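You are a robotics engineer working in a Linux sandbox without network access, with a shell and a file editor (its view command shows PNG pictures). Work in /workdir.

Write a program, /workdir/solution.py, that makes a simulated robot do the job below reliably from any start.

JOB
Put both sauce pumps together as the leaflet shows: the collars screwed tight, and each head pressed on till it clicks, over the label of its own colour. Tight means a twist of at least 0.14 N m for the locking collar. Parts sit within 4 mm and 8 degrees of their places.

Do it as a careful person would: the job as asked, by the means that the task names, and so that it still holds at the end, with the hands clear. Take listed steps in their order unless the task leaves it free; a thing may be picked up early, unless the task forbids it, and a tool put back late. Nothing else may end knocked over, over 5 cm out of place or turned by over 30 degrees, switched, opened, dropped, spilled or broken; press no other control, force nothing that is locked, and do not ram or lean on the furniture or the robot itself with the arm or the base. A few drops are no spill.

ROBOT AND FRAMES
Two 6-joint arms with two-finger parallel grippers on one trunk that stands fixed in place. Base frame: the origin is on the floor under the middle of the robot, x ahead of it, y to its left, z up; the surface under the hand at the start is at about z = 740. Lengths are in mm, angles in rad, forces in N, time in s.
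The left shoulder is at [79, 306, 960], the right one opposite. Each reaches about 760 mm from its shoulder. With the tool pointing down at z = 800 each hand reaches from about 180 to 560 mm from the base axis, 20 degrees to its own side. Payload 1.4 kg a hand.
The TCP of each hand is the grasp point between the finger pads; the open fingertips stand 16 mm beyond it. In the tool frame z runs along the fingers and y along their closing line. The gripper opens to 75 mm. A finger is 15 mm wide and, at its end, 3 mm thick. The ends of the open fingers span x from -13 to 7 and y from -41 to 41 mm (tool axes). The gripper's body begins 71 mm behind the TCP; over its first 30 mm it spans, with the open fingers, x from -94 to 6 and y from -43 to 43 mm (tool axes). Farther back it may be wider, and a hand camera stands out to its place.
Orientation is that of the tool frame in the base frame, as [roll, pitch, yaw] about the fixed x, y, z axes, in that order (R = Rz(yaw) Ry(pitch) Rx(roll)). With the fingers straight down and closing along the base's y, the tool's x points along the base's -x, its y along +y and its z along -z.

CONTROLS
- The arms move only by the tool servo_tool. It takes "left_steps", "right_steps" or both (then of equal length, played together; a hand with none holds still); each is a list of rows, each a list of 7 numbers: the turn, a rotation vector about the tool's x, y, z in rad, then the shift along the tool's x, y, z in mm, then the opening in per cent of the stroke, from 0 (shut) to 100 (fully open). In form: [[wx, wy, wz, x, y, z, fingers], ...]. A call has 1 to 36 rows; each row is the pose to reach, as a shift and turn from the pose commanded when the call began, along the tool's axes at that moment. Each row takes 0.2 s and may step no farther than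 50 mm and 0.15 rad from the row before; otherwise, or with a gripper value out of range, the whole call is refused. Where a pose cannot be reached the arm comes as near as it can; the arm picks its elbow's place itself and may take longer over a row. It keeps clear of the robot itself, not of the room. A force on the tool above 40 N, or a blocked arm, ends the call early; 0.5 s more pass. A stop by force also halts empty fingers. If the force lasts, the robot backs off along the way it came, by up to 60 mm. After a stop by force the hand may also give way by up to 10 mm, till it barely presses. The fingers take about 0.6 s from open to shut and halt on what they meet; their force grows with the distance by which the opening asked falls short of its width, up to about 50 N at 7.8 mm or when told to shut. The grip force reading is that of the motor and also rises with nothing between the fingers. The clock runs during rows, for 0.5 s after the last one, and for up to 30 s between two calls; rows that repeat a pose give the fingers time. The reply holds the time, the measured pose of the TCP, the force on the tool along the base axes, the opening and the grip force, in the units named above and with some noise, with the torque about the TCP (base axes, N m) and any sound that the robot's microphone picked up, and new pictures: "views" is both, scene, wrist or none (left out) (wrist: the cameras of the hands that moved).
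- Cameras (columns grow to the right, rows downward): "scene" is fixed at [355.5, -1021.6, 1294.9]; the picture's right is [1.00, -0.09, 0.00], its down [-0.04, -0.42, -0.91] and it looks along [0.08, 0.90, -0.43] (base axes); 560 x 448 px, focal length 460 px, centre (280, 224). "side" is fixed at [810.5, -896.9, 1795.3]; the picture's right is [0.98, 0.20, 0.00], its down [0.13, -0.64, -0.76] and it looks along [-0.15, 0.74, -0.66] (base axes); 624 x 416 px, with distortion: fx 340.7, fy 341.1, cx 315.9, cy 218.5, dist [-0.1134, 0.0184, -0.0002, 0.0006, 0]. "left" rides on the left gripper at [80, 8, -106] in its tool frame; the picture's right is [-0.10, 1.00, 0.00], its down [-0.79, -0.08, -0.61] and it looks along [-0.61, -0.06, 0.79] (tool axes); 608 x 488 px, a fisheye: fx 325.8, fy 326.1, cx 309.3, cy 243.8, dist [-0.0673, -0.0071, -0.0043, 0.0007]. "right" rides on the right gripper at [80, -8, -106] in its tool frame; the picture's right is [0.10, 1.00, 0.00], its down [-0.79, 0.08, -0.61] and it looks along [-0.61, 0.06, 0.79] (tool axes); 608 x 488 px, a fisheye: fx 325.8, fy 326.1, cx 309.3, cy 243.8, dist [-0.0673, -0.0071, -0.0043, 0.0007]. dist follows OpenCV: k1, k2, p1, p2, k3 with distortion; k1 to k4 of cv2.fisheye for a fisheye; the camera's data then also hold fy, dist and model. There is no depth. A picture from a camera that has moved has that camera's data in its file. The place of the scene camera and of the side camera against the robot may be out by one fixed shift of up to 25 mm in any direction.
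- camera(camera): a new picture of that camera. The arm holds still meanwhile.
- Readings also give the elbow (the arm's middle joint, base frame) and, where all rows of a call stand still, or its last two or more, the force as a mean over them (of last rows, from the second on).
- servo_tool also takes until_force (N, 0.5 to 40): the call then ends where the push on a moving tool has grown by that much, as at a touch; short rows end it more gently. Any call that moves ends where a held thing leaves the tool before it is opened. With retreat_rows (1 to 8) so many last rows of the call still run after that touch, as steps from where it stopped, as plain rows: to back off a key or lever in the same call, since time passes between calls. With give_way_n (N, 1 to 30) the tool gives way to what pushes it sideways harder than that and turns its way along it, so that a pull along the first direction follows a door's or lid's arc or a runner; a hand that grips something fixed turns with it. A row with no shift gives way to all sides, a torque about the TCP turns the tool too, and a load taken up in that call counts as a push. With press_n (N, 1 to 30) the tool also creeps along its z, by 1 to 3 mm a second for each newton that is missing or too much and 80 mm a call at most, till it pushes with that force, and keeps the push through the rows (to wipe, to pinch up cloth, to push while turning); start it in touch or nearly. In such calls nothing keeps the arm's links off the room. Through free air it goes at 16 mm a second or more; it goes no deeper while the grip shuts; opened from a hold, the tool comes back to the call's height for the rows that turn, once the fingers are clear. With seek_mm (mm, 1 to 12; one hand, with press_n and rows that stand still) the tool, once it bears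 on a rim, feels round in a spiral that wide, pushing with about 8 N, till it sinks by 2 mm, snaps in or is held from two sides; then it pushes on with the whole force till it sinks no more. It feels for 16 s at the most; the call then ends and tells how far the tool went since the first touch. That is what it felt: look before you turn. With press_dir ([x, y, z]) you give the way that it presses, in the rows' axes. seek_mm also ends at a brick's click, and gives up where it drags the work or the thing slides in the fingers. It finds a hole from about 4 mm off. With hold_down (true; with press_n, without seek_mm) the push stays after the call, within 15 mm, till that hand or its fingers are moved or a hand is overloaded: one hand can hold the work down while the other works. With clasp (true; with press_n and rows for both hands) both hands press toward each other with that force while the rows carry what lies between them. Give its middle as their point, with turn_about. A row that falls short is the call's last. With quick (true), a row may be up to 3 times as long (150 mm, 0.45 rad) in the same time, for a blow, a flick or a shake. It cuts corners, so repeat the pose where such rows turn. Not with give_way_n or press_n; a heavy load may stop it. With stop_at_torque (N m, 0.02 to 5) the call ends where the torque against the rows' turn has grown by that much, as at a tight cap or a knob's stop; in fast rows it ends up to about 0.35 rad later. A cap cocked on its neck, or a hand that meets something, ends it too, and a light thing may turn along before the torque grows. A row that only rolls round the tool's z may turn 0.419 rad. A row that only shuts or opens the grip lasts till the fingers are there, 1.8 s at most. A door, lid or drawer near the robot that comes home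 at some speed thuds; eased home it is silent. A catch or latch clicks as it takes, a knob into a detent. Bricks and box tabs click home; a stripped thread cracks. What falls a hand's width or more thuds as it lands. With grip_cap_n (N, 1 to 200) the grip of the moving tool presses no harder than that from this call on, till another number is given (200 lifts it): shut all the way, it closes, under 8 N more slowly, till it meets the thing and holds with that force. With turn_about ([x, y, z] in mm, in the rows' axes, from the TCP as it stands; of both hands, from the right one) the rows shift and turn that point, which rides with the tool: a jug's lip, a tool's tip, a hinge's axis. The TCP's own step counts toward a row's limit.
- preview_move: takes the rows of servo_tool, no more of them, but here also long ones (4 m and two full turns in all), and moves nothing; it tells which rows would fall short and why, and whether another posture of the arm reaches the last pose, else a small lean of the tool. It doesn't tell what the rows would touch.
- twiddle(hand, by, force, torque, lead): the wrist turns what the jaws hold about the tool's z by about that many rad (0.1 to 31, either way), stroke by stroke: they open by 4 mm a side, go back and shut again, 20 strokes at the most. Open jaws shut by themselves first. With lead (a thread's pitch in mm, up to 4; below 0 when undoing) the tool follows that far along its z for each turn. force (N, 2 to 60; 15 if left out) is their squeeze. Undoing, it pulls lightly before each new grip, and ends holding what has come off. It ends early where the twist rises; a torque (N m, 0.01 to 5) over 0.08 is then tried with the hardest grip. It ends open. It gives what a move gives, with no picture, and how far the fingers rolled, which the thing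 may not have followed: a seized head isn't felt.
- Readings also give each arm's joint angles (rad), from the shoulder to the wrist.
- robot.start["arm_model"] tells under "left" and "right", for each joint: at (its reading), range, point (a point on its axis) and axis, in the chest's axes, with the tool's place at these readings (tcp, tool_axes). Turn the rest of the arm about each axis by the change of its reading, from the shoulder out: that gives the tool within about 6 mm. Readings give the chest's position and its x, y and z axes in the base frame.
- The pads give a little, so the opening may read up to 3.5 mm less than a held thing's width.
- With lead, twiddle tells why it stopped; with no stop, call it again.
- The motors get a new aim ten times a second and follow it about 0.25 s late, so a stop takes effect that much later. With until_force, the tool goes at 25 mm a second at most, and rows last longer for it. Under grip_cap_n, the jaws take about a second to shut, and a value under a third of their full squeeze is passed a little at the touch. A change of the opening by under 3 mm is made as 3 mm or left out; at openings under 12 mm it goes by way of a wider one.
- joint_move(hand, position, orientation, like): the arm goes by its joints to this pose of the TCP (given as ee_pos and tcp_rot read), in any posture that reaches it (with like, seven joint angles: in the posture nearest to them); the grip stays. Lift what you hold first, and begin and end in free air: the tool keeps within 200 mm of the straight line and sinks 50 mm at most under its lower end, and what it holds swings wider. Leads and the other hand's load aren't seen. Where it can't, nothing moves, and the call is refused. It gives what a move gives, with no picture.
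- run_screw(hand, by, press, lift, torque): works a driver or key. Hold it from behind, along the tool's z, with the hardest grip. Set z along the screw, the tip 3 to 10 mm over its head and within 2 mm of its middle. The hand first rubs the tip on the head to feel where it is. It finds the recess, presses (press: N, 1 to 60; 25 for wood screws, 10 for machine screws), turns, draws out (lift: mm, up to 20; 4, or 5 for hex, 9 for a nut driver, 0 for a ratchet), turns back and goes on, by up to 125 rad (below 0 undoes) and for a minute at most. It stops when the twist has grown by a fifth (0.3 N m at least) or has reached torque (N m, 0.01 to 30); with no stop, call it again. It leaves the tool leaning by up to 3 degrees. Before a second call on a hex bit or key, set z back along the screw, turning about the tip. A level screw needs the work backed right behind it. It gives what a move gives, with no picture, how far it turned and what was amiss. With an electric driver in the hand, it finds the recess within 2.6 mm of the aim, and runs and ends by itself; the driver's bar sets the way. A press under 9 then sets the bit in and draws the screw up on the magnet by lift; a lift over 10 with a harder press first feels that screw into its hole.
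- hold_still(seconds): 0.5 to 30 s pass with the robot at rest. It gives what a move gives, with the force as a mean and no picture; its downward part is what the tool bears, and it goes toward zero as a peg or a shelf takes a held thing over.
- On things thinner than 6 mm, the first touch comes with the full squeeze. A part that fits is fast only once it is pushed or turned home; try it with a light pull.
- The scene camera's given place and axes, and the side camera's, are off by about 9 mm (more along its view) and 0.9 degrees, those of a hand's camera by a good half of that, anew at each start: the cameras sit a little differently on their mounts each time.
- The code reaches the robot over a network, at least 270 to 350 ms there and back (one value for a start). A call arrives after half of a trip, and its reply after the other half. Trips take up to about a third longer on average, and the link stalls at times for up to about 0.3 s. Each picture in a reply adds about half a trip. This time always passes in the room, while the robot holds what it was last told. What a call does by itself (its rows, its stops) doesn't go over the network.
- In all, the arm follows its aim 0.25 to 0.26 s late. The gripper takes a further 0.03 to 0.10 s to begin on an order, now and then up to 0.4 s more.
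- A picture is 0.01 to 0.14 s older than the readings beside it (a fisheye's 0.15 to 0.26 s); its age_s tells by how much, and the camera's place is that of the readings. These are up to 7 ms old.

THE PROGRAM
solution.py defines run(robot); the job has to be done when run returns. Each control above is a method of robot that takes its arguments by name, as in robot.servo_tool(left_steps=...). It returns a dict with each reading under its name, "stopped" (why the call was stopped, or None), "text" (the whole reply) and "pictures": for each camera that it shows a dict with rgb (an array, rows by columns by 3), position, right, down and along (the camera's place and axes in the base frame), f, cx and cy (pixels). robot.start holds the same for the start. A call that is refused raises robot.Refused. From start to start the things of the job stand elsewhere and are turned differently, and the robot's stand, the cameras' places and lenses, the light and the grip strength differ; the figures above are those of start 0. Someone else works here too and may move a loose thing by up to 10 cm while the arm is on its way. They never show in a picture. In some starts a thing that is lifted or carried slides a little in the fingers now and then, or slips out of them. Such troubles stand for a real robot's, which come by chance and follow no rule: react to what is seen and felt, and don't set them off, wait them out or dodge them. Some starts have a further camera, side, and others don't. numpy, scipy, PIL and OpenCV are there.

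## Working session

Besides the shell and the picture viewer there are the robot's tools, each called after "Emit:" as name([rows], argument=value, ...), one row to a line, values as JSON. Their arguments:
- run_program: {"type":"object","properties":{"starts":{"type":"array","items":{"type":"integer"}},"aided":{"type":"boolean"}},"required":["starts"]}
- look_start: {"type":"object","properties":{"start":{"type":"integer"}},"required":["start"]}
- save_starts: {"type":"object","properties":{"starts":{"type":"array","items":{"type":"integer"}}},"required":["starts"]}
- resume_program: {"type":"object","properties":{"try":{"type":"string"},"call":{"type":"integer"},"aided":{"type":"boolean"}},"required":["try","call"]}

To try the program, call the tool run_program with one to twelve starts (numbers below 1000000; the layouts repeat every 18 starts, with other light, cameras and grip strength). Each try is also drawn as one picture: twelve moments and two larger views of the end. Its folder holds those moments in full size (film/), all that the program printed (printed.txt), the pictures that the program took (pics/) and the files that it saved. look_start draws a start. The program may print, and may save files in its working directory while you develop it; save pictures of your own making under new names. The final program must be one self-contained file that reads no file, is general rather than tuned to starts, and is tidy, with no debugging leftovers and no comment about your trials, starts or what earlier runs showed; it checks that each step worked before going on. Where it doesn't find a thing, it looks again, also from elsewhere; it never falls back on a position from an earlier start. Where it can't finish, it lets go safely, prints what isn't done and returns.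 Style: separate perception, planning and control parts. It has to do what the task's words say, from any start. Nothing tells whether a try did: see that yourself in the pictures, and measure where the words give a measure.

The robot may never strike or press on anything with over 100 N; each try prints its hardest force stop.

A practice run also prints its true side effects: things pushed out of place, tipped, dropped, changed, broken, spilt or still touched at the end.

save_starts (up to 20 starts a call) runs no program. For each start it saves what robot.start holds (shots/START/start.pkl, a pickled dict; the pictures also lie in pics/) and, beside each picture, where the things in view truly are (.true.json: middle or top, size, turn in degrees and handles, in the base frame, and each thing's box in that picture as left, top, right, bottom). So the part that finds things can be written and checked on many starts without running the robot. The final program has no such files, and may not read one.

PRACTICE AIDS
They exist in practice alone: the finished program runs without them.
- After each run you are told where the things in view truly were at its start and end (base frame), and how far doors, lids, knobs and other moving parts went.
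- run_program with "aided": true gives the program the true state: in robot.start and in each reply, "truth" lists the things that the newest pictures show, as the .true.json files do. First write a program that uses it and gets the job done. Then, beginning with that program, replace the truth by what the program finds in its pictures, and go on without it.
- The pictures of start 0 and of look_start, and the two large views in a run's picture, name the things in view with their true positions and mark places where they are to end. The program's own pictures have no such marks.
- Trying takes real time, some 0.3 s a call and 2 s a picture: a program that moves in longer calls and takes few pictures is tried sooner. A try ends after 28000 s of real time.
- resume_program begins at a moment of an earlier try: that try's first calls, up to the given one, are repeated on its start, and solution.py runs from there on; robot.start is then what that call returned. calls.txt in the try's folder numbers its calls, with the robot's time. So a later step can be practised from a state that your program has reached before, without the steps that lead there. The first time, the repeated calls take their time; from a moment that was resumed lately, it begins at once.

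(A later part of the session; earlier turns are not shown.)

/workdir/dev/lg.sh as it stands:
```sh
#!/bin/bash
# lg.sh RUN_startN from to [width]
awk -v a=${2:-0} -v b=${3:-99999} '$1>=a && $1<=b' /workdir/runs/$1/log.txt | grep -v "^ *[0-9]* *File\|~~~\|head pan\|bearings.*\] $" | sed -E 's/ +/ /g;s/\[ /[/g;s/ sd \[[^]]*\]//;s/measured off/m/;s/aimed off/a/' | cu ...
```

```bash
cd /workdir; export OMP_NUM_THREADS=1 OPENBLAS_NUM_THREADS=1
dev/lg.sh 044_start205 245 460 200 | grep -v "truth\|CHECKPOINT snag"; cat runs/044_start205/printed.txt | tail -30 | cut -c1-250
```

```text
 245 lowered (0, 6) off [0. -0.2 -6.7] rot [-0.2 0.2 -0. ] F [0.7 -0.6 1. ] M [-0.21 0.01 -0.06]
 246 look r *jar:0.92/10 *lid:0.64/59
 247 look l *jar:0.83/10 *lid:0.75/160
 247 m [-0.1 -0.1 -6.6] rot [-0.3 0.3 -0.5] q 0.72 st 0.0 | lid [249 202 856] y157 t0 jar [249 202 799] y-22 t0
 251 look r *jar:0.91/10 *lid:0.74/71
 252 look l *jar:0.75/7 *lid:0.82/172
 252 m [0.3 -0.1 -6.4] rot [-0.5 0.1 -0.7] q 0.79 st 0.0 | lid [249 202 856] y157 t0 jar [249 202 798] y-23 t0
 253 >>> Done: fitting the red pump's lid
 253 CHECKPOINT fitting the yellow pump's barrel rss 233 t 781.0 wall 1188 cpu 95
 253 TAKE barrel right at [414. -285. 741.] tilt 0 pitch 30 cost 2.6 h 95
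 256 look r *barrel:0.79/113
 258 look r *barrel:0.78/129
 260 look r *barrel:0.74/144
 261 gripped 25.5 28.2 place [50.2 -0. 99.1] F [0.1 -0.1 3.4] M [0.02 0.1 -0.02]
 263 look r *barrel:0.73/118
 264 ! servo_tool stopped in row 9 (right hand): the held thing left the tool; the commanded pose is now the measured one ['stopped in row 9 (right hand): the held thing left the tool; the commanded p
 264 >>> Snag: a part slipped out of the right hand
 264 at do > bring > travel > follow > play > notice_drops
 272 look r 
 274 look r 
 276 look r 
 278 look r 
 278 finds stand barrel 4 views [410 -370 795]/t0:0.32 [340 -377 795]/t0:0.27 [447 -360 795]/t0:0.25
 278 finds toppl barrel 4 views [432 -341 768]/t75:0.61 [356 -396 756]/t90:0.30 [465 -123 796]/t22:0.15
 281 look r 
 282 TAKE barrel right at [426. -288. 754.] tilt 75 pitch -85 cost 1.2 h 33
 284 look r *barrel:0.80/38
 286 look r *barrel:0.82/48
 288 look r *barrel:0.67/57
 294 gripped 25.2 28.1 place [-37.7 0. 6.5] F [-1. -0.1 0.3] M [-0.03 0.01 0. ]
 295 ! servo_tool stopped in row 6 (right hand): the held thing left the tool; the commanded pose is now the measured one ['stopped in row 6 (right hand): the held thing left the tool; the commanded p
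 295 >>> Snag: a part slipped out of the right hand
 295 at do > fetch > pick_up > rise > slide > trace > follow > play > notice_drops
 302 look r 
 305 look r piston:0.48/37
 307 bearings 0.74/206 [-0.2 -3.6 -3.8 8.6 1. -2.6] ASTRAY
 307 look r 
 309 look r 
 309 finds stand barrel 4 views [336 162 904]/t1:0.52 [336 162 913]/t1:0.49 [336 163 894]/t1:0.42
 312 look l 
 314 look l 
 317 look l 
 317 finds toppl barrel 4 views [435 -321 772]/t108:0.29 [236 543 799]/t21:0.27 [437 -123 810]/t18:0.23
 320 look r 
 323 look r 
 325 look r 
 328 look r 
 331 look r 
 331 finds stand barrel 12 views [356 -388 795]/t0:0.36 [346 154 878]/t4:0.27 [285 -394 795]/t0:0.26
 331 finds toppl barrel 12 views [451 -336 755]/t84:0.43 [332 -376 757]/t91:0.36 [225 574 805]/t20:0.26
 334 look r 
 335 TAKE barrel right at [437. -283. 749.] tilt 84 pitch -84 cost 0.8 h 33
 337 look r *barrel:0.71/60
 339 look r *barrel:0.66/78
 341 look r *barrel:0.64/86
 343 gripped 24.9 29.9 place [-39.1 -0. 13.6] F [0.6 -0.5 -0.3] M [-0.02 -0.02 0.02]
 345 look r *barrel:0.45/84
 345 SET DOWN [359. -231. 757.] tilt 86
 348 look r *barrel:0.43/135
 350 lowered (0, 2) off [14.6 -391.3 -100.6] rot [-88.9 -5.8 42.1] F [0.9 -0.4 3.2] M [0.02 0.1 -0.03]
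 354 look r *barrel:0.71/132
 354 now sta [298 181 765] y157 t0 jar [249 202 798] y-23 t0 lid [249 202 856] y157 t0 bar [448 537 799] y-91 t0 spr [407 464 774] y-91 t0 pis [353 538 788] y-91 t0 jar [346 161 798] y-23 t0 lid [346 
 354 TAKE barrel right at [361. -229. 755.] tilt 85 pitch 55 cost 5.0 h 95
 357 look r *barrel:0.50/70
 359 look r *barrel:0.65/116
 361 look r *barrel:0.69/125
 364 gripped 24.9 31.4 place [81.4 -0. 67.4] F [-0.3 -1. 0.1] M [-0.02 -0.01 -0.05]
 365 ! servo_tool stopped in row 6 (right hand): the held thing left the tool; the commanded pose is now the measured one ['stopped in row 6 (right hand): the held thing left the tool; the commanded p
 365 >>> Snag: a part slipped out of the right hand
 365 at do > fetch > pick_up > rise > slide > trace > follow > play > notice_drops
 372 look r 
 375 look r 
 378 look r 
 380 look r 
 380 finds stand barrel 4 views [365 -379 795]/t0:0.28 [346 -158 799]/t0:0.20 [409 -374 795]/t0:0.19
 380 finds toppl barrel 4 views [342 -171 760]/t86:0.68 [315 -120 765]/t94:0.49 [431 -106 797]/t24:0.13
 383 look r 
 384 TAKE barrel right at [367. -219. 756.] tilt 86 pitch 56 cost 6.3 h 95
 386 look r *barrel:0.65/83
 388 look r *barrel:0.69/115
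 391 look r *barrel:0.72/124
 394 gripped 24.9 30.7 place [81. 0. 66.8] F [-0.4 -0.3 0.6] M [-0.01 -0.02 0. ]
 396 look r *barrel:0.65/104
 396 SET DOWN [432. 66. 740.] tilt 0
 396 >>> Snag: the right arm has no clear route
 396 at do > fetch > set_down > travel > route
 399 look r *barrel:0.87/103
 399 SET DOWN [432. 66. 740.] tilt 0
 401 SHIFTED barrel
 401 look r *barrel:0.86/107
 410 lowered (0, 2) off [87.9 -93.1 -118.8] rot [0.2 -0.3 -22.3] F [-0.9 -1.2 4.9] M [-0.1 0.09 0.03]
 414 look r *barrel:0.75/134
 414 now sta [298 181 765] y157 t0 jar [249 202 798] y-23 t0 lid [249 202 856] y157 t0 bar [448 537 799] y-91 t0 spr [407 464 774] y-91 t0 pis [353 538 788] y-91 t0 jar [346 161 798] y-23 t0 lid [346 
 414 TAKE barrel left at [431. 65. 740.] tilt 0 pitch 10 cost 0.8 h 95
 417 look l *barrel:0.88/96
 419 look l *barrel:0.85/113
 421 look l *barrel:0.88/131
 424 gripped 24.9 31.0 place [17.1 0. 110.6] F [-0.3 0.7 -0.7] M [0.05 -0.01 -0.01]
 426 look l *barrel:0.91/97
 428 look l *lid:0.82/92
 430 look r *lid:0.86/100 *barrel:0.89/71
 431 look l *lid:0.78/94 *barrel:0.84/98
 431 m [-4.5 0.7 13.5] rot [-0. 1.1 -0.2] q 0.86 st 0.3 | bar [342 162 926] y67 t1 lid [346 161 856] y158 t0
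 433 a [1.1 -0.8 4.5] rot [-0.8 -1. -0.1] at mouth [-0.3 -0.11]
 434 look r *lid:0.83/103 *barrel:0.89/76
 435 look l *lid:0.81/102 *barrel:0.84/97
 435 m [0.3 -0.5 4.6] rot [-0.7 -1. -0. ] q 0.86 st 0.2 | bar [345 162 918] y68 t1 lid [346 161 856] y158 t0
 437 a [2.6 -0.9 7.1] rot [-0.5 -1.3 0. ] at mouth [0.53 0.18]
 438 dipped off [-1.8 0.2 -6.5] rot [0.6 1. -0.2] at mouth [0.41 -0.87] F [-0.3 0.2 -0.7] M [-0.04 0.01 -0.05]
 439 look r *lid:0.84/95 *barrel:0.79/72
 440 look l *lid:0.77/91 *barrel:0.78/86
 440 m [-0.8 0.5 -7.4] rot [0.6 1.2 -0.1] q 0.78 st 0.1 | bar [345 162 906] y68 t1 lid [345 162 856] y158 t0
 441 lowered (0, 4) off [-1.2 1.5 -33.4] rot [0.2 0.4 0.3] F [2.3 -0.8 -0.9] M [-0.01 -0.02 -0.03]
 441 FAULT stop in push barrel yellow
 441 >>> Snag: on purpose: stop in push
 441 at do > push_home > f_slide
 444 SHIFTED FAR barrel
 444 look l *barrel:0.48/128
 447 TAKE barrel left at [317. 175. 822.] tilt 1 pitch 10 cost 0.8 h 95
 449 look l *barrel:0.52/95
 451 SHIFTED barrel
 451 look l *barrel:0.48/112
 454 look l *barrel:0.29/130
 454 >>> Snag: the barrel is not where it was
 454 at do > fetch > pick_up > take > grip > inspect
 458 look l 
 460 look l 
104 Snag: on purpose: stop in push
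228 Snag: on purpose: stop in push
264 Snag: a part slipped out of the right hand
295 Snag: a part slipped out of the right hand
365 Snag: a part slipped out of the right hand
396 Snag: the right arm has no clear route
441 Snag: on purpose: stop in push
454 Snag: the barrel is not where it was
498 Snag: a part slipped out of the left hand
651 Snag: on purpose: stop in push
684 Snag: on purpose: stop in push
945 Snag: on purpose: stop in push
1005 Snag: on purpose: stop in stroke
1131 Snag: on purpose: stop in push
1208 Both pumps are together.
```

```bash
cd /workdir; cat src/i_hand.py src/k_fitter.py
```

```text
# ======================================================================
# Control: moving soft arms whose joints stick
# ======================================================================

# A moving joint trails its command by its friction, which grows with its load, and by what its weight pulls.
LAG = np.array([7.2, 7.8, 18.3, 19.5, 17.0, 14.3]) / 1000
LAG_BY_LOAD = np.array([0, 1.94, 0, 0, 8.0, 0]) / 1000
DROOP = np.array([0.3, -1.9, -23.6, 1.2, 0, 0.3]) / 1000
DROOP_BY_LOAD = np.array([0, -0.1, 4.0, -5.0, -3.0, 0]) / 1000
STIFFNESS = np.array([80.0, 80.0, 80.0, 12.0, 10.0, 10.0])
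SHOULDER = 1
EVEN_WEIGHTS = np.diag([1, 1, 1, 35, 35, 35])
RUN_UPS = np.array(list(itertools.product((-1.5, -1, 1, 1.5), repeat=6))) * (0.02, 0.03, 0.03, 0.036, 0.036, 0.032)


def learn_lag(learnt, ways, shortfall, gain):
    """Adds to what is learnt of the lag of each joint, backward and forward."""
    learnt += gain * np.clip(shortfall, -0.015, 0.015) * np.array([ways < 0, ways > 0])
    np.clip(learnt, -0.025, 0.025, out=learnt)


class Hand:
    """Drives one arm and its gripper. Rows count from the last command, so that is kept track of."""

    def __init__(self, robot, scene, side):
        self.robot, self.scene, self.side = robot, scene, side
        self.arm = scene.arms[side]
        self.kinematics = self.arm.kinematics
        self.command = self.kinematics.first_joints.copy()
        self.command_known = True
        self.opening = FULL_OPENING
        self.travel_lag, self.landing_lag = np.zeros((2, 2, 6))
        self.wrench, self.push = np.zeros(6), 0.0
        self.partner = self.hold = None
        self.clicks = 0

    @property
    def joints(self):
        return self.arm.stance.joints

    @property
    def load(self):
        return next((thing for thing in self.scene.things if thing.holder is self.arm), None)

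    def lag(self, joints, ways, learnt=None):
        """How far the command must be ahead of joints that turn these ways (-1, 0 or 1)."""
        load = self.kinematics.gravity(joints)
        back, forth = self.travel_lag if learnt is None else learnt
        return (DROOP + DROOP_BY_LOAD * load + ways * (LAG + LAG_BY_LOAD * np.abs(load))
                + (back * (1 - ways) + forth * (1 + ways)) / 2)

    def read(self, reply):
        """Takes the readings of both arms, for an arm at rest creeps on."""
        for hand in (self, self.partner):
            joints = hand.kinematics.solve(read_tool(reply, hand.side))
            if not np.isnan(joints).any():
                drive = np.clip((hand.command - joints) / 0.01, -1, 1)
                self.scene.take_stances({hand.side: Stance(joints, drive, reply[hand.side + "_grip_width"])})
            hand.wrench = np.r_[reply[hand.side + "_ft_force"], reply[hand.side + "_moment"]]
            hand.clicks += any(sound in reply["text"] for sound in ("snap", "click"))

    def notice_drops(self):
        for hand in (self, self.partner):
            if hand.load and hand.arm.stance.opening < hand.hold.width - 7:
                self.scene.lose(hand.load)
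                raise Snag(f"a part slipped out of the {hand.side} hand")

    def call(self, control, **arguments):
        try:
            return getattr(self.robot, control)(**arguments)
        except self.robot.Refused as refusal:
            raise Snag(f"the {self.side} arm refused a move: {refusal}") from refusal

    def play(self, commands, rest=1, **options):
        """Sends commanded postures as rows, and holds the last one for some more."""
        rows = [self.command]
        for command in commands:
            move = difference(self.kinematics.tool(command), self.kinematics.tool(rows[-1]))
            parts = int(np.ceil(max(np.linalg.norm(move[:3]) / 45, np.linalg.norm(move[3:]) / 0.135, 0.01)))
            rows.extend(np.linspace(rows[-1], command, parts + 1)[1:])
        rows = np.clip(rows[1:] + rows[-1:] * rest, *(self.kinematics.range + (0.005, -0.005)).T)
        for first in range(0, len(rows), 36):
            back = inverse(self.kinematics.tool(self.command))
            moves = [back @ self.kinematics.tool(row) for row in rows[first:first + 36]]
            steps = [[*rotation_vector(move[:3, :3]), *move[:3, 3], self.opening / FULL_OPENING * 100] for move in moves]
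            reply = self.call("servo_tool", **{self.side + "_steps": np.array(steps).tolist()}, **options)
            self.command = rows[first:first + 36][-1]
            self.read(reply)
            short = "out of reach" in reply["text"]
            for hand in (self, self.partner) if reply["stopped"] else [self] * short:
                hand.command, hand.command_known = hand.joints + hand.lag(hand.joints, np.zeros(6)), False
            self.notice_drops()
            if reply["stopped"]:
                raise Snag(f"the {self.side} arm stopped: {reply['stopped']}")
            if short:
                raise OutOfReach(f"the {self.side} arm fell short")
        return reply

    def effort(self, joints, force, point):
        """How much farther to command the joints for a point of the tool (in its frame) to bear down with a force."""
        place = apply(self.kinematics.tool(joints), point)
        return -force / 1000 * self.kinematics.jacobian(joints, place)[2] / STIFFNESS

    def note_push(self, force):
        """A change of its push bends the arm in ways that its readings do not show."""
        self.scene.unsettle(self.arm, (force - self.push) / 10)
        self.push = force

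    def follow(self, path, pace=1.0, force=None, point=PAD, **options):
        """Moves through a dense path of postures; at pace 1 the tool goes some 170 mm a second.

        With a force, or two for its beginning and end, the move is in touch and bears down so hard at a point.
        """
        path = np.array(path)
        tools = [self.kinematics.tool(joints) for joints in path]
        moves = np.array([difference(b, a) for a, b in zip(tools, tools[1:])])
        rows = np.maximum(np.linalg.norm(moves[:, :3], axis=1) / 34, np.abs(np.diff(path, axis=0)).max(1) / 0.1) / pace
        rows = np.r_[0, np.cumsum(rows + 1e-6)]
        times = np.linspace(0, 1, 3 + int(1.25 * rows[-1]))
        times = rows[-1] * (times - 0.1 * np.sin(2 * np.pi * times))
        path = np.array([np.interp(times, rows, angles) for angles in path.T]).T
        ways, turned, commands = np.zeros(6), path[0], []
        for joints in path[1:]:
            moving = np.abs(joints - turned) > 0.002
            ways, turned = np.where(moving, np.sign(joints - turned), ways), np.where(moving, joints, turned)
            commands.append(joints + self.lag(joints, ways))
        first, last = np.broadcast_to(force or 0, 2)
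        self.note_push(last)
        if force is None:
            reply = self.play(commands, rest=2, **options)
            learn_lag(self.travel_lag, ways, path[-1] - self.joints, 0.35)
            return reply
        commands = [command + self.effort(joints, first, point) for command, joints in zip(commands, path[1:])]
        rise = np.linspace(0, last - first, 1 + int(np.ceil(abs(last - first) / 2.5)))[1:]
        return self.play(commands + [commands[-1] + self.effort(path[-1], more, point) for more in rise], rest=2, **options)

    def regain_command(self):
        """After a stop neither arm's command is known; a move by the joints, in free air, sets it anew."""
        if not self.command_known:
            tool = self.kinematics.tool(self.joints)
            roll, pitch = np.arctan2(tool[2, 1], tool[2, 2]), -np.arcsin(tool[2, 0])
            reply = self.call("joint_move", hand=self.side, position=tool[:3, 3].tolist(),
                              orientation=[roll, pitch, np.arctan2(tool[1, 0], tool[0, 0])])
            self.command, self.command_known = self.joints.copy(), True
            self.read(reply)

    def travel(self, goal):
        """Goes to a posture by a clear route; where the robot will not go on, it turns back and shuns that posture."""
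        if np.abs(goal - self.joints).max() > 0.02:
            path = Space(self.scene, self.arm).route(goal, self.arm.stance.opening if self.load else self.opening)
            try:
                self.follow(path)
            except OutOfReach:
                self.arm.barred.append(self.joints)
                passed = np.abs(np.array(path) - self.joints).max(1).argmin()
                self.follow([self.joints, *path[passed::-1]])
                raise
        self.regain_command()

    def withdraw(self):
        if np.abs(parked(self.arm) - self.joints).max() > 0.08 or not self.command_known:
            self.travel(parked(self.arm))

    def trace(self, tools, pace, force=None, point=PAD, **options):
        """Moves the tool through a dense row of true poses, the first of which is its own."""
        path = self.arm.joints_for(np.array(tools))
        path = path[:np.r_[self.kinematics.leeway(path[1:]) > -0.12, False].argmin() + 1]
        if len(path) < 2 or np.isnan(path).any():
            raise OutOfReach(f"the {self.side} arm cannot reach there")
        return self.follow(path - path[0] + self.joints, pace, force, point, **options)

    def slide(self, target, pace=0.4, force=None, point=PAD):
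        """Moves the tool in a straight line to a true pose."""
        twist = difference(target, self.arm.tool)
        shares = np.linspace(0, 1, 2 + int(max(np.linalg.norm(twist[:3]) / 4, np.linalg.norm(twist[3:]) / 0.03)))
        return self.trace([nudged(self.arm.tool, twist * share) for share in shares], pace, force, point)

    def rise(self, height):
        self.slide(shifted(self.arm.tool, EZ * height))

    def miss(self, target, point):
        """The twist about a point of the tool (in its frame) that would bring the tool to a pose."""
        return about(self.arm.tool[:3, :3] @ point) @ difference(target, self.arm.tool)

    def run_up(self, point):
        """Turns of all joints, none of them small, that together bring a point of the tool nearly straight down."""
        twists = RUN_UPS @ (about(apply(self.arm.tool, point)) @ self.arm.joint_rates()).T
        costs = (((twists + (0, 0, 13, 0, 0, 0)) * (1, 1, 0.5, 30, 30, 20)) ** 2).sum(1)
        return RUN_UPS[np.where(RUN_UPS[:, SHOULDER] > 0, costs, np.inf).argmin()]

    def land(self, target, run_up):
        """Backs off and comes to a pose again, for only joints that are under way stop where they should."""
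        goal = self.joints + self.arm.errors[PLAY] * self.arm.stance.drive
        goal = goal + self.arm.joints_for(target) - self.arm.joints_for(self.arm.tool)
        if not self.kinematics.leeway(goal) > -0.12:
            raise OutOfReach(f"the {self.side} arm cannot reach there")
        ways = np.sign(run_up)
        end = goal + self.lag(goal, ways, self.landing_lag) - self.arm.errors[PLAY] * ways
        back = goal - run_up + self.lag(goal, -ways)
        self.play([*np.linspace(self.command, back, 4)[1:], back, back, *np.linspace(end - run_up, end, 8)[1:], end, end,
                   goal + self.lag(goal, 0 * ways)], rest=0)
        return goal - self.joints

    def settle(self, target, point, within, weights=EVEN_WEIGHTS, tries=8):
        """Lands anew till the weighted miss at a point of the tool (in its frame) is within so many mm."""
        run_up = self.run_up(point)
        for count in range(tries):
            if np.linalg.norm(weights @ self.miss(target, point)) < within * (1 + 0.08 * count):
                break
            learn_lag(self.landing_lag, np.sign(run_up), self.land(target, run_up), max(0.6 - 0.1 * count, 0.3))

    def arc(self, point):
        """The twist about a point for each mm that the shoulder alone lifts it."""
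        twist = about(point) @ self.arm.joint_rates()[:, SHOULDER]
        return twist / twist[2]

    def dip(self, point, depth):
        """Lowers a point by the shoulder alone: the other joints stay stuck, so the way is known exactly."""
        ways = np.eye(6)[SHOULDER] * np.sign(depth)
        turn = ways * abs(depth / (about(point) @ self.arm.joint_rates())[2, SHOULDER])
        start = self.joints + self.lag(self.joints, ways)
        self.play(np.linspace(start, start + turn, 4))

    def relax(self):
        """Takes the push out of the joints without moving them."""
        self.note_push(0)
        self.play([self.joints + self.lag(self.joints, np.zeros(6))], rest=0)

    def set_opening(self, opening, **options):
        self.opening = min(opening, FULL_OPENING)
        return self.play([self.command], rest=4, **options)

    def picture(self):
        reply = self.play([], views="wrist")
        view = View(reply["pictures"][self.side], self.side, self.scene.stances())
        self.scene.aim(view)
        return view


# ======================================================================
# Control: taking parts up and putting them down
# ======================================================================

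UNTOUCHED = spread(0.1, 0.1, 0.002, 0.002)
TOUCHED = spread(0.5, 0.7, 0.01, 0.01)
LET_GO = spread(1.0, 1.5, 0.015, 0.02)


class Handler:
    """Grips and releases parts, by eye. The worker is the hand that last went for one."""

    def __init__(self, scene, hands, eyes):
        self.scene, self.hands, self.eyes = scene, hands, eyes
        self.worker = hands["left"]

    def reach_for(self, arm, part, target, opening, beside=()):
        """Brings an open hand down, past the things beside a part, to a pose that is a function of the part's."""
        hand = self.hands[arm.side]
        hand.partner.withdraw()
        self.worker, hand.opening = hand, opening
        lift = EZ * headroom(target(), (part, *beside))
        above = shifted(target(), lift)
        hand.travel(Space(self.scene, arm).raised(arm.joints_for(above), max(TABLE + 150 - above[2, 3], 30)))
        self.eyes.inspect(hand, part)
        hand.travel(arm.joints_for(shifted(target(), lift)))
        self.eyes.inspect(hand, part)
        hand.settle(shifted(target(), lift), PAD, 2.0, np.diag([1, 1, 0.3, 35, 35, 35]))
        hand.slide(target())

    def grip(self, part, hold, target):
        """Shuts the fingers on a part, which the pads then centre and square."""
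        hand = self.worker
        self.eyes.inspect(hand, part)
        hand.settle(target(), PAD, 1.3)
        hand.hold = hold
        hand.set_opening(0, grip_cap_n=hold.force)
        if not -5 < hand.arm.stance.opening - hold.width < 2.5:
            self.scene.lose(part)
            raise Snag(f"the fingers did not close on the {part.kind.name}")
        self.scene.hand_over(part, hand.arm)
        rolled = np.r_[0, 0, 0, 0.1 * part.place[:3, 2] * bool(part.kind.folds)]
        self.scene.loosen(part, part.give(0.5, 2.0, 0.5, 0.05, 0.02, 0.05) + np.outer(rolled, rolled))
        centre = part.place[:3, :3] @ (EZ * (hold.height + 5))
        self.scene.insist(part, np.r_[EY, np.cross(centre, EY)], -(part.place[:3, 3] + centre)[1], 0.3)
        for axis in part.place[:3, :3].T:
            if abs(axis[1]) < 0.3 and (len(hold.azimuths) == 2 or axis @ part.place[:3, 2] > 0.9):
                self.scene.insist(part, np.r_[0, 0, 0, np.cross(axis, EY)], -axis[1], 0.012)

    def take(self, part, leg, beside=()):
        def target():
            return part.pose @ leg.grip

        self.reach_for(leg.arm, part, target, leg.opening, beside)
        self.grip(part, leg.hold, target)

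    def pick_up(self, part, leg):
        self.take(part, leg)
        self.worker.rise(25)
        self.scene.loosen(part, TOUCHED)
        self.eyes.look(self.worker, part)

    def release(self):
        hand = self.worker
        self.scene.hand_over(hand.load, None)
        hand.relax()
        hand.set_opening(hand.hold.width + RELEASE_OPENING)

    def let_go(self, beside=()):
        part = self.worker.load
        self.release()
        self.scene.loosen(part, LET_GO)
        self.worker.rise(headroom(self.worker.arm.tool, (part, *beside)))

    def set_down(self, spot):
        """Stands or lays the held part on a free spot."""
        hand, part = self.worker, self.worker.load
        hand.travel(hand.arm.joints_for(shifted(spot, EZ * 25) @ inverse(part.place)))
        self.scene.loosen(part, UNTOUCHED)
        self.eyes.look(hand, part)
        hand.settle(shifted(spot, EZ * 15) @ inverse(part.place), part.place[:3, 3], 2.0)
        hand.slide(shifted(spot, -EZ) @ inverse(part.place), 0.25, (0, 2), part.place[:3, 3])
        self.let_go()
        self.scene.put(part, *((part.pose, ASKEW) if has_toppled(spot) else (resting(self.scene, part.pose), FRESH)))
        self.eyes.inspect(hand, part)

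    def put_aside(self):
        """Puts whatever is held on a free spot."""
        hand = self.worker
        if hand.load:
            hand.partner.withdraw()
            self.eyes.look(hand, hand.load)
            self.set_down(plan_parking(self.scene, hand.load, hand.hold))

    def back_off(self, seat):
        """After a snag, frees the worker from what it is at; it keeps a part that has not entered its seat."""
        hand = self.worker
        if hand.load and seat and seat.has_entered():
            self.release()
            self.scene.loosen(seat.part, LET_GO)
            self.eyes.look(hand, seat.part)
        elif not hand.load and hand.opening == 0:
            hand.set_opening(hand.hold.width + RELEASE_OPENING)
        if hand.arm.tool[2, 3] < TABLE + HIGHEST_PUMP + 25:
            with contextlib.suppress(OutOfReach):
                over_seat = hand.load and seat and np.linalg.norm((hand.load.pose - seat.home)[:2, 3]) < 40
                hand.rise(max(25, seat.fitting.clear - seat.height) if over_seat else 25 if hand.load else OVER_PISTON)


# ======================================================================
# Control: fitting a part into its seat
# ======================================================================

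HOVER = 7.0
JOSTLE = spread(0.6, 0.02, 0.001, 0.01)


class Fitter:
    """Sets one part into its seat, while the other hand's camera watches from the side."""

    def __init__(self, handler, seat):
        self.handler, self.scene, self.eyes = handler, handler.scene, handler.eyes
        self.seat, self.part = seat, seat.part
        self.name = f"fitting the {seat.colour} pump's {self.part.kind.name.split()[-1]}"
        self.watcher, self.clicks_before = None, 0

    @property
    def hand(self):
        return self.handler.worker

    @property
    def lookers(self):
        return [hand for hand in (self.watcher, self.hand) if hand]

    @property
    def foot(self):
        """The held part's foot in the tool's frame."""
        return self.part.place[:3, 3]

    def tool_for(self, place):
        return place @ inverse(self.part.place)

    def measure(self, touched=True):
        """Looks at the part and its seat with both cameras; gives how well the part shows."""
        seat = self.seat
        self.scene.loosen(self.part, TOUCHED if touched else UNTOUCHED)
        if touched and seat.stack:
            self.scene.jostle(seat.stack, seat.stack[0].pose[:3, 3], JOSTLE)
            for earlier in seat.earlier:
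                earlier.bind(self.scene)
        return joint_quality([self.eyes.look(hand, seat.support, self.part)[1][self.part] for hand in self.lookers])

    def fetch(self):
        """Gets the part into a hand that can take it to its seat, by way of a free spot if need be."""
        self.handler.put_aside()
        self.clicks_before = self.hand.clicks
        for _ in range(6):
            leg, direct = plan_leg(self.scene, self.seat)
            self.handler.pick_up(self.part, leg)
            if direct:
                return self.seat.align(leg.goal)
            self.handler.set_down(leg.goal)
        raise Snag(f"no grip takes the {self.part.kind.name} to its place")

    def bring(self):
        self.hand.travel(self.hand.arm.joints_for(self.tool_for(self.seat.at(self.seat.fitting.clear))))
        self.eyes.inspect(self.hand, self.seat.support)
        self.call_watcher()

    def call_watcher(self):
        arm, seat, tool = self.hand.arm, self.seat, self.tool_for(self.seat.home)
        reserved = arm.hand_bulk(tool, arm.stance.opening) + arm.links_at(arm.joints_for(tool))
        self.watcher = self.eyes.watch(self.hand, seat.at(5)[:3, 3], (self.part, seat.support, *seat.stack), reserved)
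        self.measure()

    def take_aim(self, within):
        """Puts the part on the shoulder's arc through the mouth, a little over it."""
        arc, folds = self.hand.arc(self.part.pose[:3, 3]), self.part.kind.folds
        along_arc = np.eye(6) - np.outer(arc * (1, 1, 0, 1, 1, 1), np.eye(6)[2])
        weights = np.diag([1, 1, 0.3, 14, 14, 80 / folds if folds else 3])
        target = self.tool_for(nudged(self.seat.at(0), arc * HOVER))
        if self.hand.kinematics.leeway(self.hand.arm.joints_for(target)) < -0.04:
            raise OutOfReach(f"the {self.part.kind.name} cannot get to its place as it is held")
        self.hand.settle(target, self.foot, within, weights @ along_arc)

    def enter(self):
        """Gets the part's foot into the mouth."""
        seat = self.seat
        for _ in range(8):
            self.take_aim(2.0)
            self.measure(touched=False)
            self.take_aim(0.6)
            self.hand.dip(self.part.pose[:3, 3], seat.height + seat.fitting.probe)
            felt = seat.has_entered()
            self.measure()
            if felt and seat.has_entered():
                return
            self.hand.rise(2 * HOVER - seat.height)
        raise Snag(f"the {self.part.kind.name} does not go in")

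    def take_again(self):
        """Takes hold of the part where it has entered."""
        self.seat.align(self.part.pose)
        self.handler.take(self.part, plan_push(self.scene, self.seat), self.seat.stack)
        self.call_watcher()

    def is_deep(self):
        return self.seat.height < self.seat.fitting.short - self.seat.depth

    def is_home(self):
        """A head has to click; the other parts have to be deep enough."""
        return self.hand.clicks > self.clicks_before if self.seat.fitting is HEAD_FITTING else self.is_deep()

    def push_home(self):
        """Takes the part down stride by stride, harder each time that it falls short, and lets go of it."""
        seat = self.seat
        stride, forces, pushed = np.clip(seat.depth / 3, 4, 20), list(seat.fitting.forces), 0
        while forces:
            goal = max(seat.height - stride, -seat.depth)
            self.hand.slide(self.tool_for(seat.at(goal)), 0.25, (pushed, forces[0]), self.foot)
            pushed = forces[0]
            self.measure()
            if self.is_home():
                break
            if not seat.has_entered():
                raise Snag(f"the {self.part.kind.name} is not in its mouth")
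            if goal == -seat.depth or seat.height > goal + stride / 3:
                forces.pop(0)
        self.handler.let_go(seat.stack)

    def check(self):
        """Makes sure that the part sits in its place."""
        name = self.part.kind.name
        if self.measure() < GOOD_FIT:
            self.scene.lose(self.part)
        if not self.seat.holds():
            raise Snag(f"the {name} does not sit right")
        if self.seat.fitting is HEAD_FITTING and not (self.is_home() or self.is_deep()):
            raise Snag(f"the {name} has not clicked")

    def check_spring(self):
        """Makes sure that the spring has dropped out of sight."""
        if joint_quality([self.scene.fit(hand.picture(), self.part) for hand in self.lookers]) > SURE_FIT:
            raise Snag("the spring has not dropped into the barrel")
        self.seat.go_farther()

    def do(self):
        if not self.seat.has_entered():
            self.fetch()
            self.bring()
            self.enter()
            self.push_home()
        elif self.part.kind is not SPRING:
            self.take_again()
            self.push_home()
        if self.part.kind is SPRING:
            self.check_spring()
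        else:
            self.check()
        self.seat.adopt(self.scene)
        with contextlib.suppress(OutOfReach):
            self.hand.partner.withdraw()
```

```bash
cd /workdir; grep -l "left the tool" runs/*/calls.txt runs/*/log.txt runs/*/printed.txt 2>/dev/null | head -30; grep -H "slipped out" runs/03[6-9]*/printed.txt runs/04*/printed.txt | cut -c1-120; dev/lg.sh 044_start205 460 530 160 | grep -v "truth\|CHECKPOINT snag"; head -30 runs/043_start24/printed.txt | cut -c1-200
```

```text
runs/031_start0/log.txt
runs/037_start10/log.txt
runs/038_start12/log.txt
runs/038_start9/log.txt
runs/044_start203/log.txt
runs/044_start205/log.txt
runs/044_start207/log.txt
runs/044_start25/log.txt
runs/037_start10/printed.txt:182 Snag: a part slipped out of the left hand
runs/037_start10/printed.txt:355 Snag: a part slipped out of the right hand
runs/037_start10/printed.txt:457 Snag: a part slipped out of the left hand
runs/038_start12/printed.txt:281 Snag: a part slipped out of the left hand
runs/038_start9/printed.txt:157 Snag: a part slipped out of the right hand
runs/043_start24/printed.txt:Snag: a part slipped out of the left hand
runs/043_start27/printed.txt:Snag: a part slipped out of the left hand
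runs/044_start203/printed.txt:373 Snag: a part slipped out of the left hand
runs/044_start205/printed.txt:264 Snag: a part slipped out of the right hand
runs/044_start205/printed.txt:295 Snag: a part slipped out of the right hand
runs/044_start205/printed.txt:365 Snag: a part slipped out of the right hand
runs/044_start205/printed.txt:498 Snag: a part slipped out of the left hand
runs/044_start207/printed.txt:161 Snag: a part slipped out of the right hand
runs/044_start25/printed.txt:62 Snag: a part slipped out of the right hand
runs/044_start25/printed.txt:168 Snag: a part slipped out of the left hand
 460 look l 
 462 look l 
 464 look l 
 466 look l 
 466 finds stand barrel 5 views [344 159 834]/t0:0.78 [344 158 834]/t0:0.78 [353 166 847]/t2:0.49
 467 TAKE barrel left at [344. 159. 779.] tilt 0 pitch 10 cost 0.7 h 95
 469 look l *barrel:0.83/68
 471 look l *barrel:0.89/80
 473 look l *barrel:0.90/90
 474 gripped 24.9 30.1 place [18.3 -0. 109.2] F [0.1 -0.6 4.1] M [0.06 0.03 -0.05]
 476 look r *lid:0.89/34 *barrel:0.92/15
 477 look l *lid:0.79/90 *barrel:0.93/58
 477 m [-0.6 1. -79.7] rot [0.4 0.5 -0.6] q 0.91 st 0.1 | bar [346 162 834] y67 t0 lid [345 162 855] y158 t0
 478 lowered (0, 4) off [-0.9 -0.3 -79.7] rot [0.1 0.1 -0.4] F [2. -0.7 4.9] M [0.05 0.11 -0.03]
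 479 look r *lid:0.84/34 *barrel:0.90/15
 480 look l *lid:0.82/91 *barrel:0.93/59
 480 m [-0.1 0.9 -79.5] rot [0.2 0. 0. ] q 0.91 st 0.0 | bar [346 162 834] y68 t1 lid [345 162 855] y158 t0
 484 look r *lid:0.92/34 *barrel:0.83/20
 485 look l *lid:0.84/90 *barrel:0.84/80
 485 m [0.2 0.7 -79.2] rot [0.1 -0. -0.4] q 0.83 st 0.0 | bar [346 162 834] y68 t0 lid [345 162 855] y158 t0
 486 >>> Done: fitting the yellow pump's barrel
 486 CHECKPOINT fitting the red pump's barrel rss 233 t 1635.8 wall 2295 cpu 207
 486 TAKE barrel left at [447. 536. 744.] tilt 0 pitch 10 cost 0.9 h 95
 488 look l *barrel:0.76/87
 490 look l *barrel:0.81/102
 493 look l *barrel:0.79/114
 495 gripped 25.5 29.7 place [15.6 -0. 109.7] F [-0.4 -0.7 0.2] M [0. 0. 0.]
 497 look l *barrel:0.77/90
 498 ! servo_tool stopped in row 15 (left hand): the held thing left the tool; the commanded pose is now the measured one ['heard: thud', 'stopped in row 15 (le
 498 >>> Snag: a part slipped out of the left hand
 498 at do > bring > travel > follow > play > notice_drops
 504 look l 
 507 look l 
 510 look l 
 512 look l 
 515 look l 
 515 finds stand barrel 5 views [247 197 888]/t1:0.38 [257 197 877]/t1:0.37 [257 198 877]/t1:0.36
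 515 finds toppl barrel 5 views [331 317 756]/t86:0.74 [341 374 759]/t93:0.46 [425 -126 791]/t32:0.17
 517 look l 
 518 TAKE barrel left at [321. 263. 752.] tilt 86 pitch 76 cost 5.0 h 95
 520 look l *barrel:0.92/77
 522 look l *barrel:0.79/114
 524 look l *barrel:0.85/130
 527 gripped 24.9 30.0 place [96.6 -0. 33.2] F [1.1 0.3 -0.4] M [0. 0. -0.01]
 529 look l *barrel:0.82/114
 529 SET DOWN [332. -184. 744.] tilt 0
Snag: a part slipped out of the left hand
Done: fitting the yellow pump's jar
Done: fitting the red pump's jar
Done: fitting the yellow pump's lid
Done: fitting the red pump's lid
Done: fitting the yellow pump's barrel
Done: fitting the red pump's barrel
Done: fitting the yellow pump's spring
Done: fitting the red pump's spring
Done: fitting the yellow pump's piston
Done: fitting the red pump's piston
Done: fitting the yellow pump's collar
Done: screwing the yellow pump's collar tight
Done: fitting the red pump's collar
Done: screwing the red pump's collar tight
Done: fitting the yellow pump's head
Done: fitting the red pump's head
Both pumps are together.
```

```bash
cd /workdir; export OMP_NUM_THREADS=1 OPENBLAS_NUM_THREADS=1
for a in "21 625 650" "201 100 125" "203 155 180" "202 872 895" "203 310 335" "204 100 120" "204 355 375" "207 240 275"; do set -- $a; echo "=== $1"; dev/lg.sh 044_start$1 $2 $3 190 | grep -v "truth\|CHECKPOINT snag"; done
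```

```text
=== 21
 625 a [0.2 -0.7 6.2] rot [-0.2 -0.8 -0.1] at mouth [-0.31 -0.44]
 626 dipped off [-0.7 -0.4 -7.1] rot [0.5 0.8 -0.1] at mouth [0.15 -0.8 ] F [-1.9 0.6 -0.1] M [0.01 0.01 0. ]
 627 look r *piston:0.00/0 *collar:0.55/22
 628 look l *piston:0.64/10 *collar:0.61/56
 628 m [-1.2 -1.8 -7.3] rot [0.4 1.2 -0.2] q 0.58 st 0.6 | col [454 152 920] y36 t3 pis [454 155 889] y-69 t0
 629 lowered (0, 3) off [0.3 -0.8 -11. ] rot [-0.3 -0.6 -0. ] F [3. -1.1 6.2] M [0.03 0.04 0.05]
 630 look r *piston:0.00/0 *collar:0.49/21
 631 look l *piston:0.38/13 *collar:0.59/56
 631 m [-0.1 -1.5 -11. ] rot [-0.2 -0.7 -0. ] q 0.55 st 0.8 | col [454 153 917] y36 t1 pis [455 155 889] y-69 t1
 632 lowered (3, 5) off [1.7 0.9 -12.9] rot [-0.1 -0.9 -0.2] F [-0.1 0.2 12.6] M [0.12 0.01 0.03]
 633 look r *piston:0.00/0 *collar:0.50/21
 634 look l *piston:0.47/14 *collar:0.59/55
 634 m [0.6 -1.2 -12. ] rot [-0.3 -0.8 -0.2] q 0.56 st 2.6 | col [456 156 916] y36 t1 pis [456 156 888] y-70 t4
 635 lowered (5, 7) off [1.1 -0.7 -12.6] rot [-0.2 -0.8 -0.2] F [0. 0. 15.2] M [0.11 0.03 0.01]
 636 look r *piston:0.00/0 *collar:0.50/21
 637 ! servo_tool stopped in row 1 (left hand): the force on the tool passed its limit at 40 N (the readings are from after the stop); the commanded pose is now the measured one ['stopped in
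 637 >>> Snag: the left arm stopped: stopped in row 1 (left hand): the force on the tool passed its limit at 40 N (the readings are from after the stop); the commanded pose is now the measur
 637 at do > push_home > measure > look > picture > play
 640 look l *collar:0.62/69
 645 TAKE collar left at [448. 157. 887.] tilt 1 pitch 10 cost 1.1 h 3
 647 look l collar:0.44/38 piston:0.44/23 *collar:0.56/45
 649 look l piston:0.47/29 *collar:0.56/50
=== 201
 100 SHIFTED jar
 100 look l *stand:0.87/351 *jar:0.71/121
 100 m [3.4 -3.6 -23.8] rot [-0.7 -1.5 -0.6] q 0.71 st 0.0 | jar [493 249 818] y-115 t1 sta [473 201 765] y-114 t0
 101 lowered (3, 3) off [3. -1.9 -40.4] rot [-0.4 -0.3 -0.2] F [1.2 -1.1 1.3] M [-0.06 -0.03 0.02]
 102 look r *stand:0.65/201 *jar:0.74/65
 103 look l *stand:0.89/393 *jar:0.65/115
 103 m [-0.6 0.4 -39.8] rot [-0.6 -0.4 -0.8] q 0.68 st 0.0 | jar [493 250 801] y-114 t1 sta [473 201 765] y-114 t0
 104 lowered (3, 3) off [-1. -1.2 -42.5] rot [-0.4 0. 0.3] F [-5.5 0.2 4.8] M [0.05 -0.02 -0.01]
 105 look r *stand:0.68/188 *jar:0.74/60
 106 SHIFTED jar
 106 look l *stand:0.87/384 *jar:0.70/111
 106 m [4.1 -2.8 -43.6] rot [-0.6 -0.2 2.3] q 0.71 st 0.0 | jar [494 249 799] y-113 t1 sta [473 201 765] y-114 t0
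 110 look r *stand:0.68/197 *jar:0.66/82
 111 look l *stand:0.83/269 *jar:0.68/139
 111 m [-0.3 0.2 -42.2] rot [0.3 -0.4 0.5] q 0.67 st 0.0 | jar [494 249 798] y-113 t0 sta [473 201 765] y-114 t0
 112 >>> Done: fitting the yellow pump's jar
 112 CHECKPOINT fitting the red pump's jar rss 253 t 386.7 wall 717 cpu 93
 112 TAKE jar left at [543. -171. 745.] tilt 0 pitch 50 cost 5.2 h 80
 114 SHIFTED FAR jar
 114 look l *jar:0.63/138
 115 look l *jar:0.65/140
 115 >>> Snag: the left arm cannot reach there
 115 at do > fetch > pick_up > take > reach_for > settle > land
 117 TAKE jar right at [540. -202. 745.] tilt 0 pitch 20 cost 1.3 h 80
 119 look r *jar:0.79/147
 121 look r *jar:0.78/169
 123 look r *jar:0.65/193
=== 203
 158 look r *jar:0.98/14 *lid:0.75/75
 159 look l *jar:0.99/9 *lid:0.84/181
 159 m [-0.1 -0.4 -5.3] rot [-0.1 0. -0.7] q 0.81 st 0.3 | lid [383 176 855] y-29 t0 jar [383 176 798] y-30 t0
 161 >>> Done: fitting the yellow pump's lid
 161 CHECKPOINT fitting the red pump's lid rss 253 t 467.8 wall 836 cpu 82
 161 TAKE lid right at [320. -293. 743.] tilt 0 pitch 40 cost 5.9 h 8
 164 look r *lid:0.83/94
 165 ! servo_tool None ["right hand out of reach, approached as far as the arm can: row 28 (row 28: the arm would meet the robot's body; short by 5.0 mm and 0.0 rad)"] 70.3 74.8
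 166 >>> Snag: the right arm fell short
 166 at do > fetch > pick_up > take > reach_for > travel > follow > play
 169 TAKE lid right at [320. -293. 743.] tilt 0 pitch 10 cost 2.5 h 8
 171 look r *lid:0.82/148
 173 look r *lid:0.83/200
 175 look r *lid:0.81/209
=== 202
 875 SCREWED left pitch 0 sweep 230 off [-1.5 -1.5 -41.4] rot [-0.2 -0. -4.5] col [314 76 886] y58 t0
 876 look l lid:0.44/79 lid:0.31/51 *piston:0.45/26 *collar:0.54/46
 876 >>> Done: screwing the red pump's collar tight
 876 CHECKPOINT fitting the yellow pump's head rss 243 t 2397.8 wall 3541 cpu 194
 876 TAKE yellow head right at [308. -444. 739.] tilt 1 pitch 0 cost 3.5 h 6
 879 look r *yellowh:0.84/57
 881 look r *yellowh:0.03/86
 881 >>> Snag: the yellow head is not where it was
 881 at do > fetch > pick_up > take > reach_for > inspect
 885 look r 
 888 look r 
 890 look r 
 890 finds stand yellow head 3 views [409 -441 754]/t0:0.70 [384 3 934]/t0:0.09 [384 3 938]/t0:0.08
 891 TAKE yellow head right at [409. -441. 740.] tilt 0 pitch -0 cost 4.0 h 6
 893 look r *yellowh:0.86/58
 895 look r *yellowh:0.85/88
=== 203
 311 lowered (0, 2) off [-118.3 -187.1 -106. ] rot [-78.3 77.6 113.1] F [0.6 -1.1 5.7] M [-0.11 -0.09 0. ]
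 315 look r *barrel:0.85/131
 315 now sta [430 150 765] y-30 t0 jar [383 176 798] y-30 t0 lid [383 176 855] y-30 t0 bar [382 176 834] y-120 t0 spr [487 372 774] y-84 t0 pis [425 440 788] y-84 t0 jar [473 124 798] y150 t
 315 TAKE barrel left at [348. -59. 751.] tilt 87 pitch -47 cost 3.4 h 95
 318 look l *barrel:0.86/98
 320 look l piston:0.19/27 *barrel:0.89/115
 320 >>> Snag: the piston is not where it was
 320 at do > fetch > pick_up > take > reach_for > inspect
 324 look r 
 327 look r 
 330 look r 
 333 look r 
 335 look r 
 335 finds stand piston 5 views [393 -213 788]/t0:0.72 [184 -274 784]/t0:0.16 [356 -211 788]/t0:0.09
=== 204
 100 look l *stand:0.86/426 *jar:0.68/134
 100 m [-0.6 -0.5 -42.5] rot [-0.1 -0. -0.3] q 0.71 st 0.0 | jar [351 63 799] y-129 t1 sta [319 22 765] y-129 t0
 104 look r *stand:0.82/199 *jar:0.74/94
 105 look l *stand:0.85/359 *jar:0.74/144
 105 m [-0.4 0.2 -42.6] rot [0.1 -0.5 -0.1] q 0.73 st 0.0 | jar [351 63 798] y-129 t0 sta [319 22 765] y-129 t0
 106 >>> Done: fitting the yellow pump's jar
 106 CHECKPOINT fitting the red pump's jar rss 232 t 347.9 wall 655 cpu 73
 106 TAKE jar right at [460. -346. 745.] tilt 0 pitch -0 cost 0.7 h 80
 109 SHIFTED FAR jar
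 109 look r barrel:0.13/101 *jar:0.93/122
 109 >>> Snag: the barrel is not where it was
 109 at do > fetch > pick_up > take > reach_for > inspect
 113 look r 
 116 look r 
 119 look r 
=== 204
 361 lowered (0, 2) off [189.8 122.3 -119.2] rot [0.1 -0.2 23.6] F [-0.7 -0.1 3.8] M [-0.19 0.12 -0.02]
 365 look r piston:0.20/26 *barrel:0.84/104
 365 >>> Snag: the piston is not where it was
 365 at do > fetch > set_down > inspect
 369 look l 
 372 look l 
 374 look l 
=== 207
 241 a [1.3 -0.8 5.1] rot [-0.2 -0.8 -0.1] at mouth [-0.27 -0.47]
 242 dipped off [-0.9 -0.4 -1.6] rot [0.1 0.4 -0.1] at mouth [-0.32 -0.52] F [-2.6 0.5 6.3] M [-0.13 0.09 -0.02]
 243 look r *jar:0.67/36 *lid:0.65/58
 244 look l *jar:0.60/34 *lid:0.73/182
 244 m [-0.8 0.9 -1.4] rot [0.5 0.4 -0.4] q 0.71 st 0.1 | lid [384 235 860] y-102 t1 jar [384 234 798] y-102 t0
 245 lowered (0, 6) off [-0.4 0.5 -1.6] rot [-0.3 0.2 -0.1] F [1.6 0. 9.8] M [-0.1 0.11 -0.06]
 246 look r *jar:0.64/38 *lid:0.69/57
 247 look l *jar:0.80/25 *lid:0.73/182
 247 m [-0.8 0.8 -1.6] rot [-0.6 0.1 -0.4] q 0.72 st 0.1 | lid [384 234 860] y-101 t1 jar [384 233 799] y-101 t0
 248 lowered (6, 12) off [-1.2 0.5 -2.4] rot [-0.5 0.2 -0.2] F [1.5 1.3 18.9] M [-0.45 0.2 -0.09]
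 249 look r *jar:0.68/36 *lid:0.68/57
 250 look l *jar:0.93/21 *lid:0.70/182
 250 m [-0.8 0.6 -2. ] rot [-0.8 0.1 -0.4] q 0.69 st 0.1 | lid [384 233 860] y-101 t1 jar [384 233 799] y-101 t0
 251 lowered (12, 18) off [-1.3 -1. -2.4] rot [-0.8 0.2 -0.1] F [-1.3 1.8 24.5] M [-0.52 0.22 -0.12]
 252 look r *jar:0.48/22 *lid:0.70/58
 253 look l *jar:0.88/21 *lid:0.74/181
 253 m [-0.9 -0. -2. ] rot [-0.8 0.1 -0.8] q 0.73 st 0.2 | lid [383 231 860] y-101 t1 jar [384 231 799] y-101 t1
 257 look r *jar:0.55/28 *lid:0.66/84
 258 look l *jar:0.77/18 *lid:0.73/193
 258 m [-1. -0. -2.7] rot [-1.3 1.3 -2.1] q 0.71 st 0.1 | lid [384 234 859] y-102 t2 jar [385 233 798] y-102 t0
 258 >>> Snag: the lid does not sit right
 258 at do > check
 261 TAKE lid left at [395. 233. 849.] tilt 2 pitch 10 cost 0.7 h 8
 263 look l *lid:0.78/181
 265 look l *lid:0.74/194
 267 look l jar:0.43/21 *lid:0.70/202
 268 gripped 57.4 23.1 place [1.3 -0. 23.8] F [-0.3 -0.4 1.6] M [0.07 0.04 -0.01]
 270 look r *jar:0.71/41 *lid:0.62/78
 271 look l *jar:0.97/19 *lid:0.74/183
 271 m [-0.4 -0.1 -3.6] rot [-2. 0.8 -1.4] q 0.70 st 0.1 | lid [385 234 859] y-102 t3 jar [385 233 798] y-102 t0
 272 lowered (0, 6) off [-0.3 -0.5 -5.3] rot [-0.6 -0.1 -0.2] F [1.6 0.2 4.6] M [0.01 0.06 -0.04]
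 273 look r *jar:0.99/17 *lid:0.77/62
 274 look l jar:0.47/26 *jar:0.93/19 *lid:0.72/184
 274 m [-0.3 -0.2 -4.4] rot [-0.7 -0. -0.4] q 0.73 st 0.1 | lid [385 233 857] y-101 t1 jar [385 233 798] y-101 t0
 275 lowered (6, 12) off [-0.6 0.1 -4.8] rot [-0.2 0.1 -0.3] F [-2. 1. 13.2] M [-0.16 0.01 -0.04]
```

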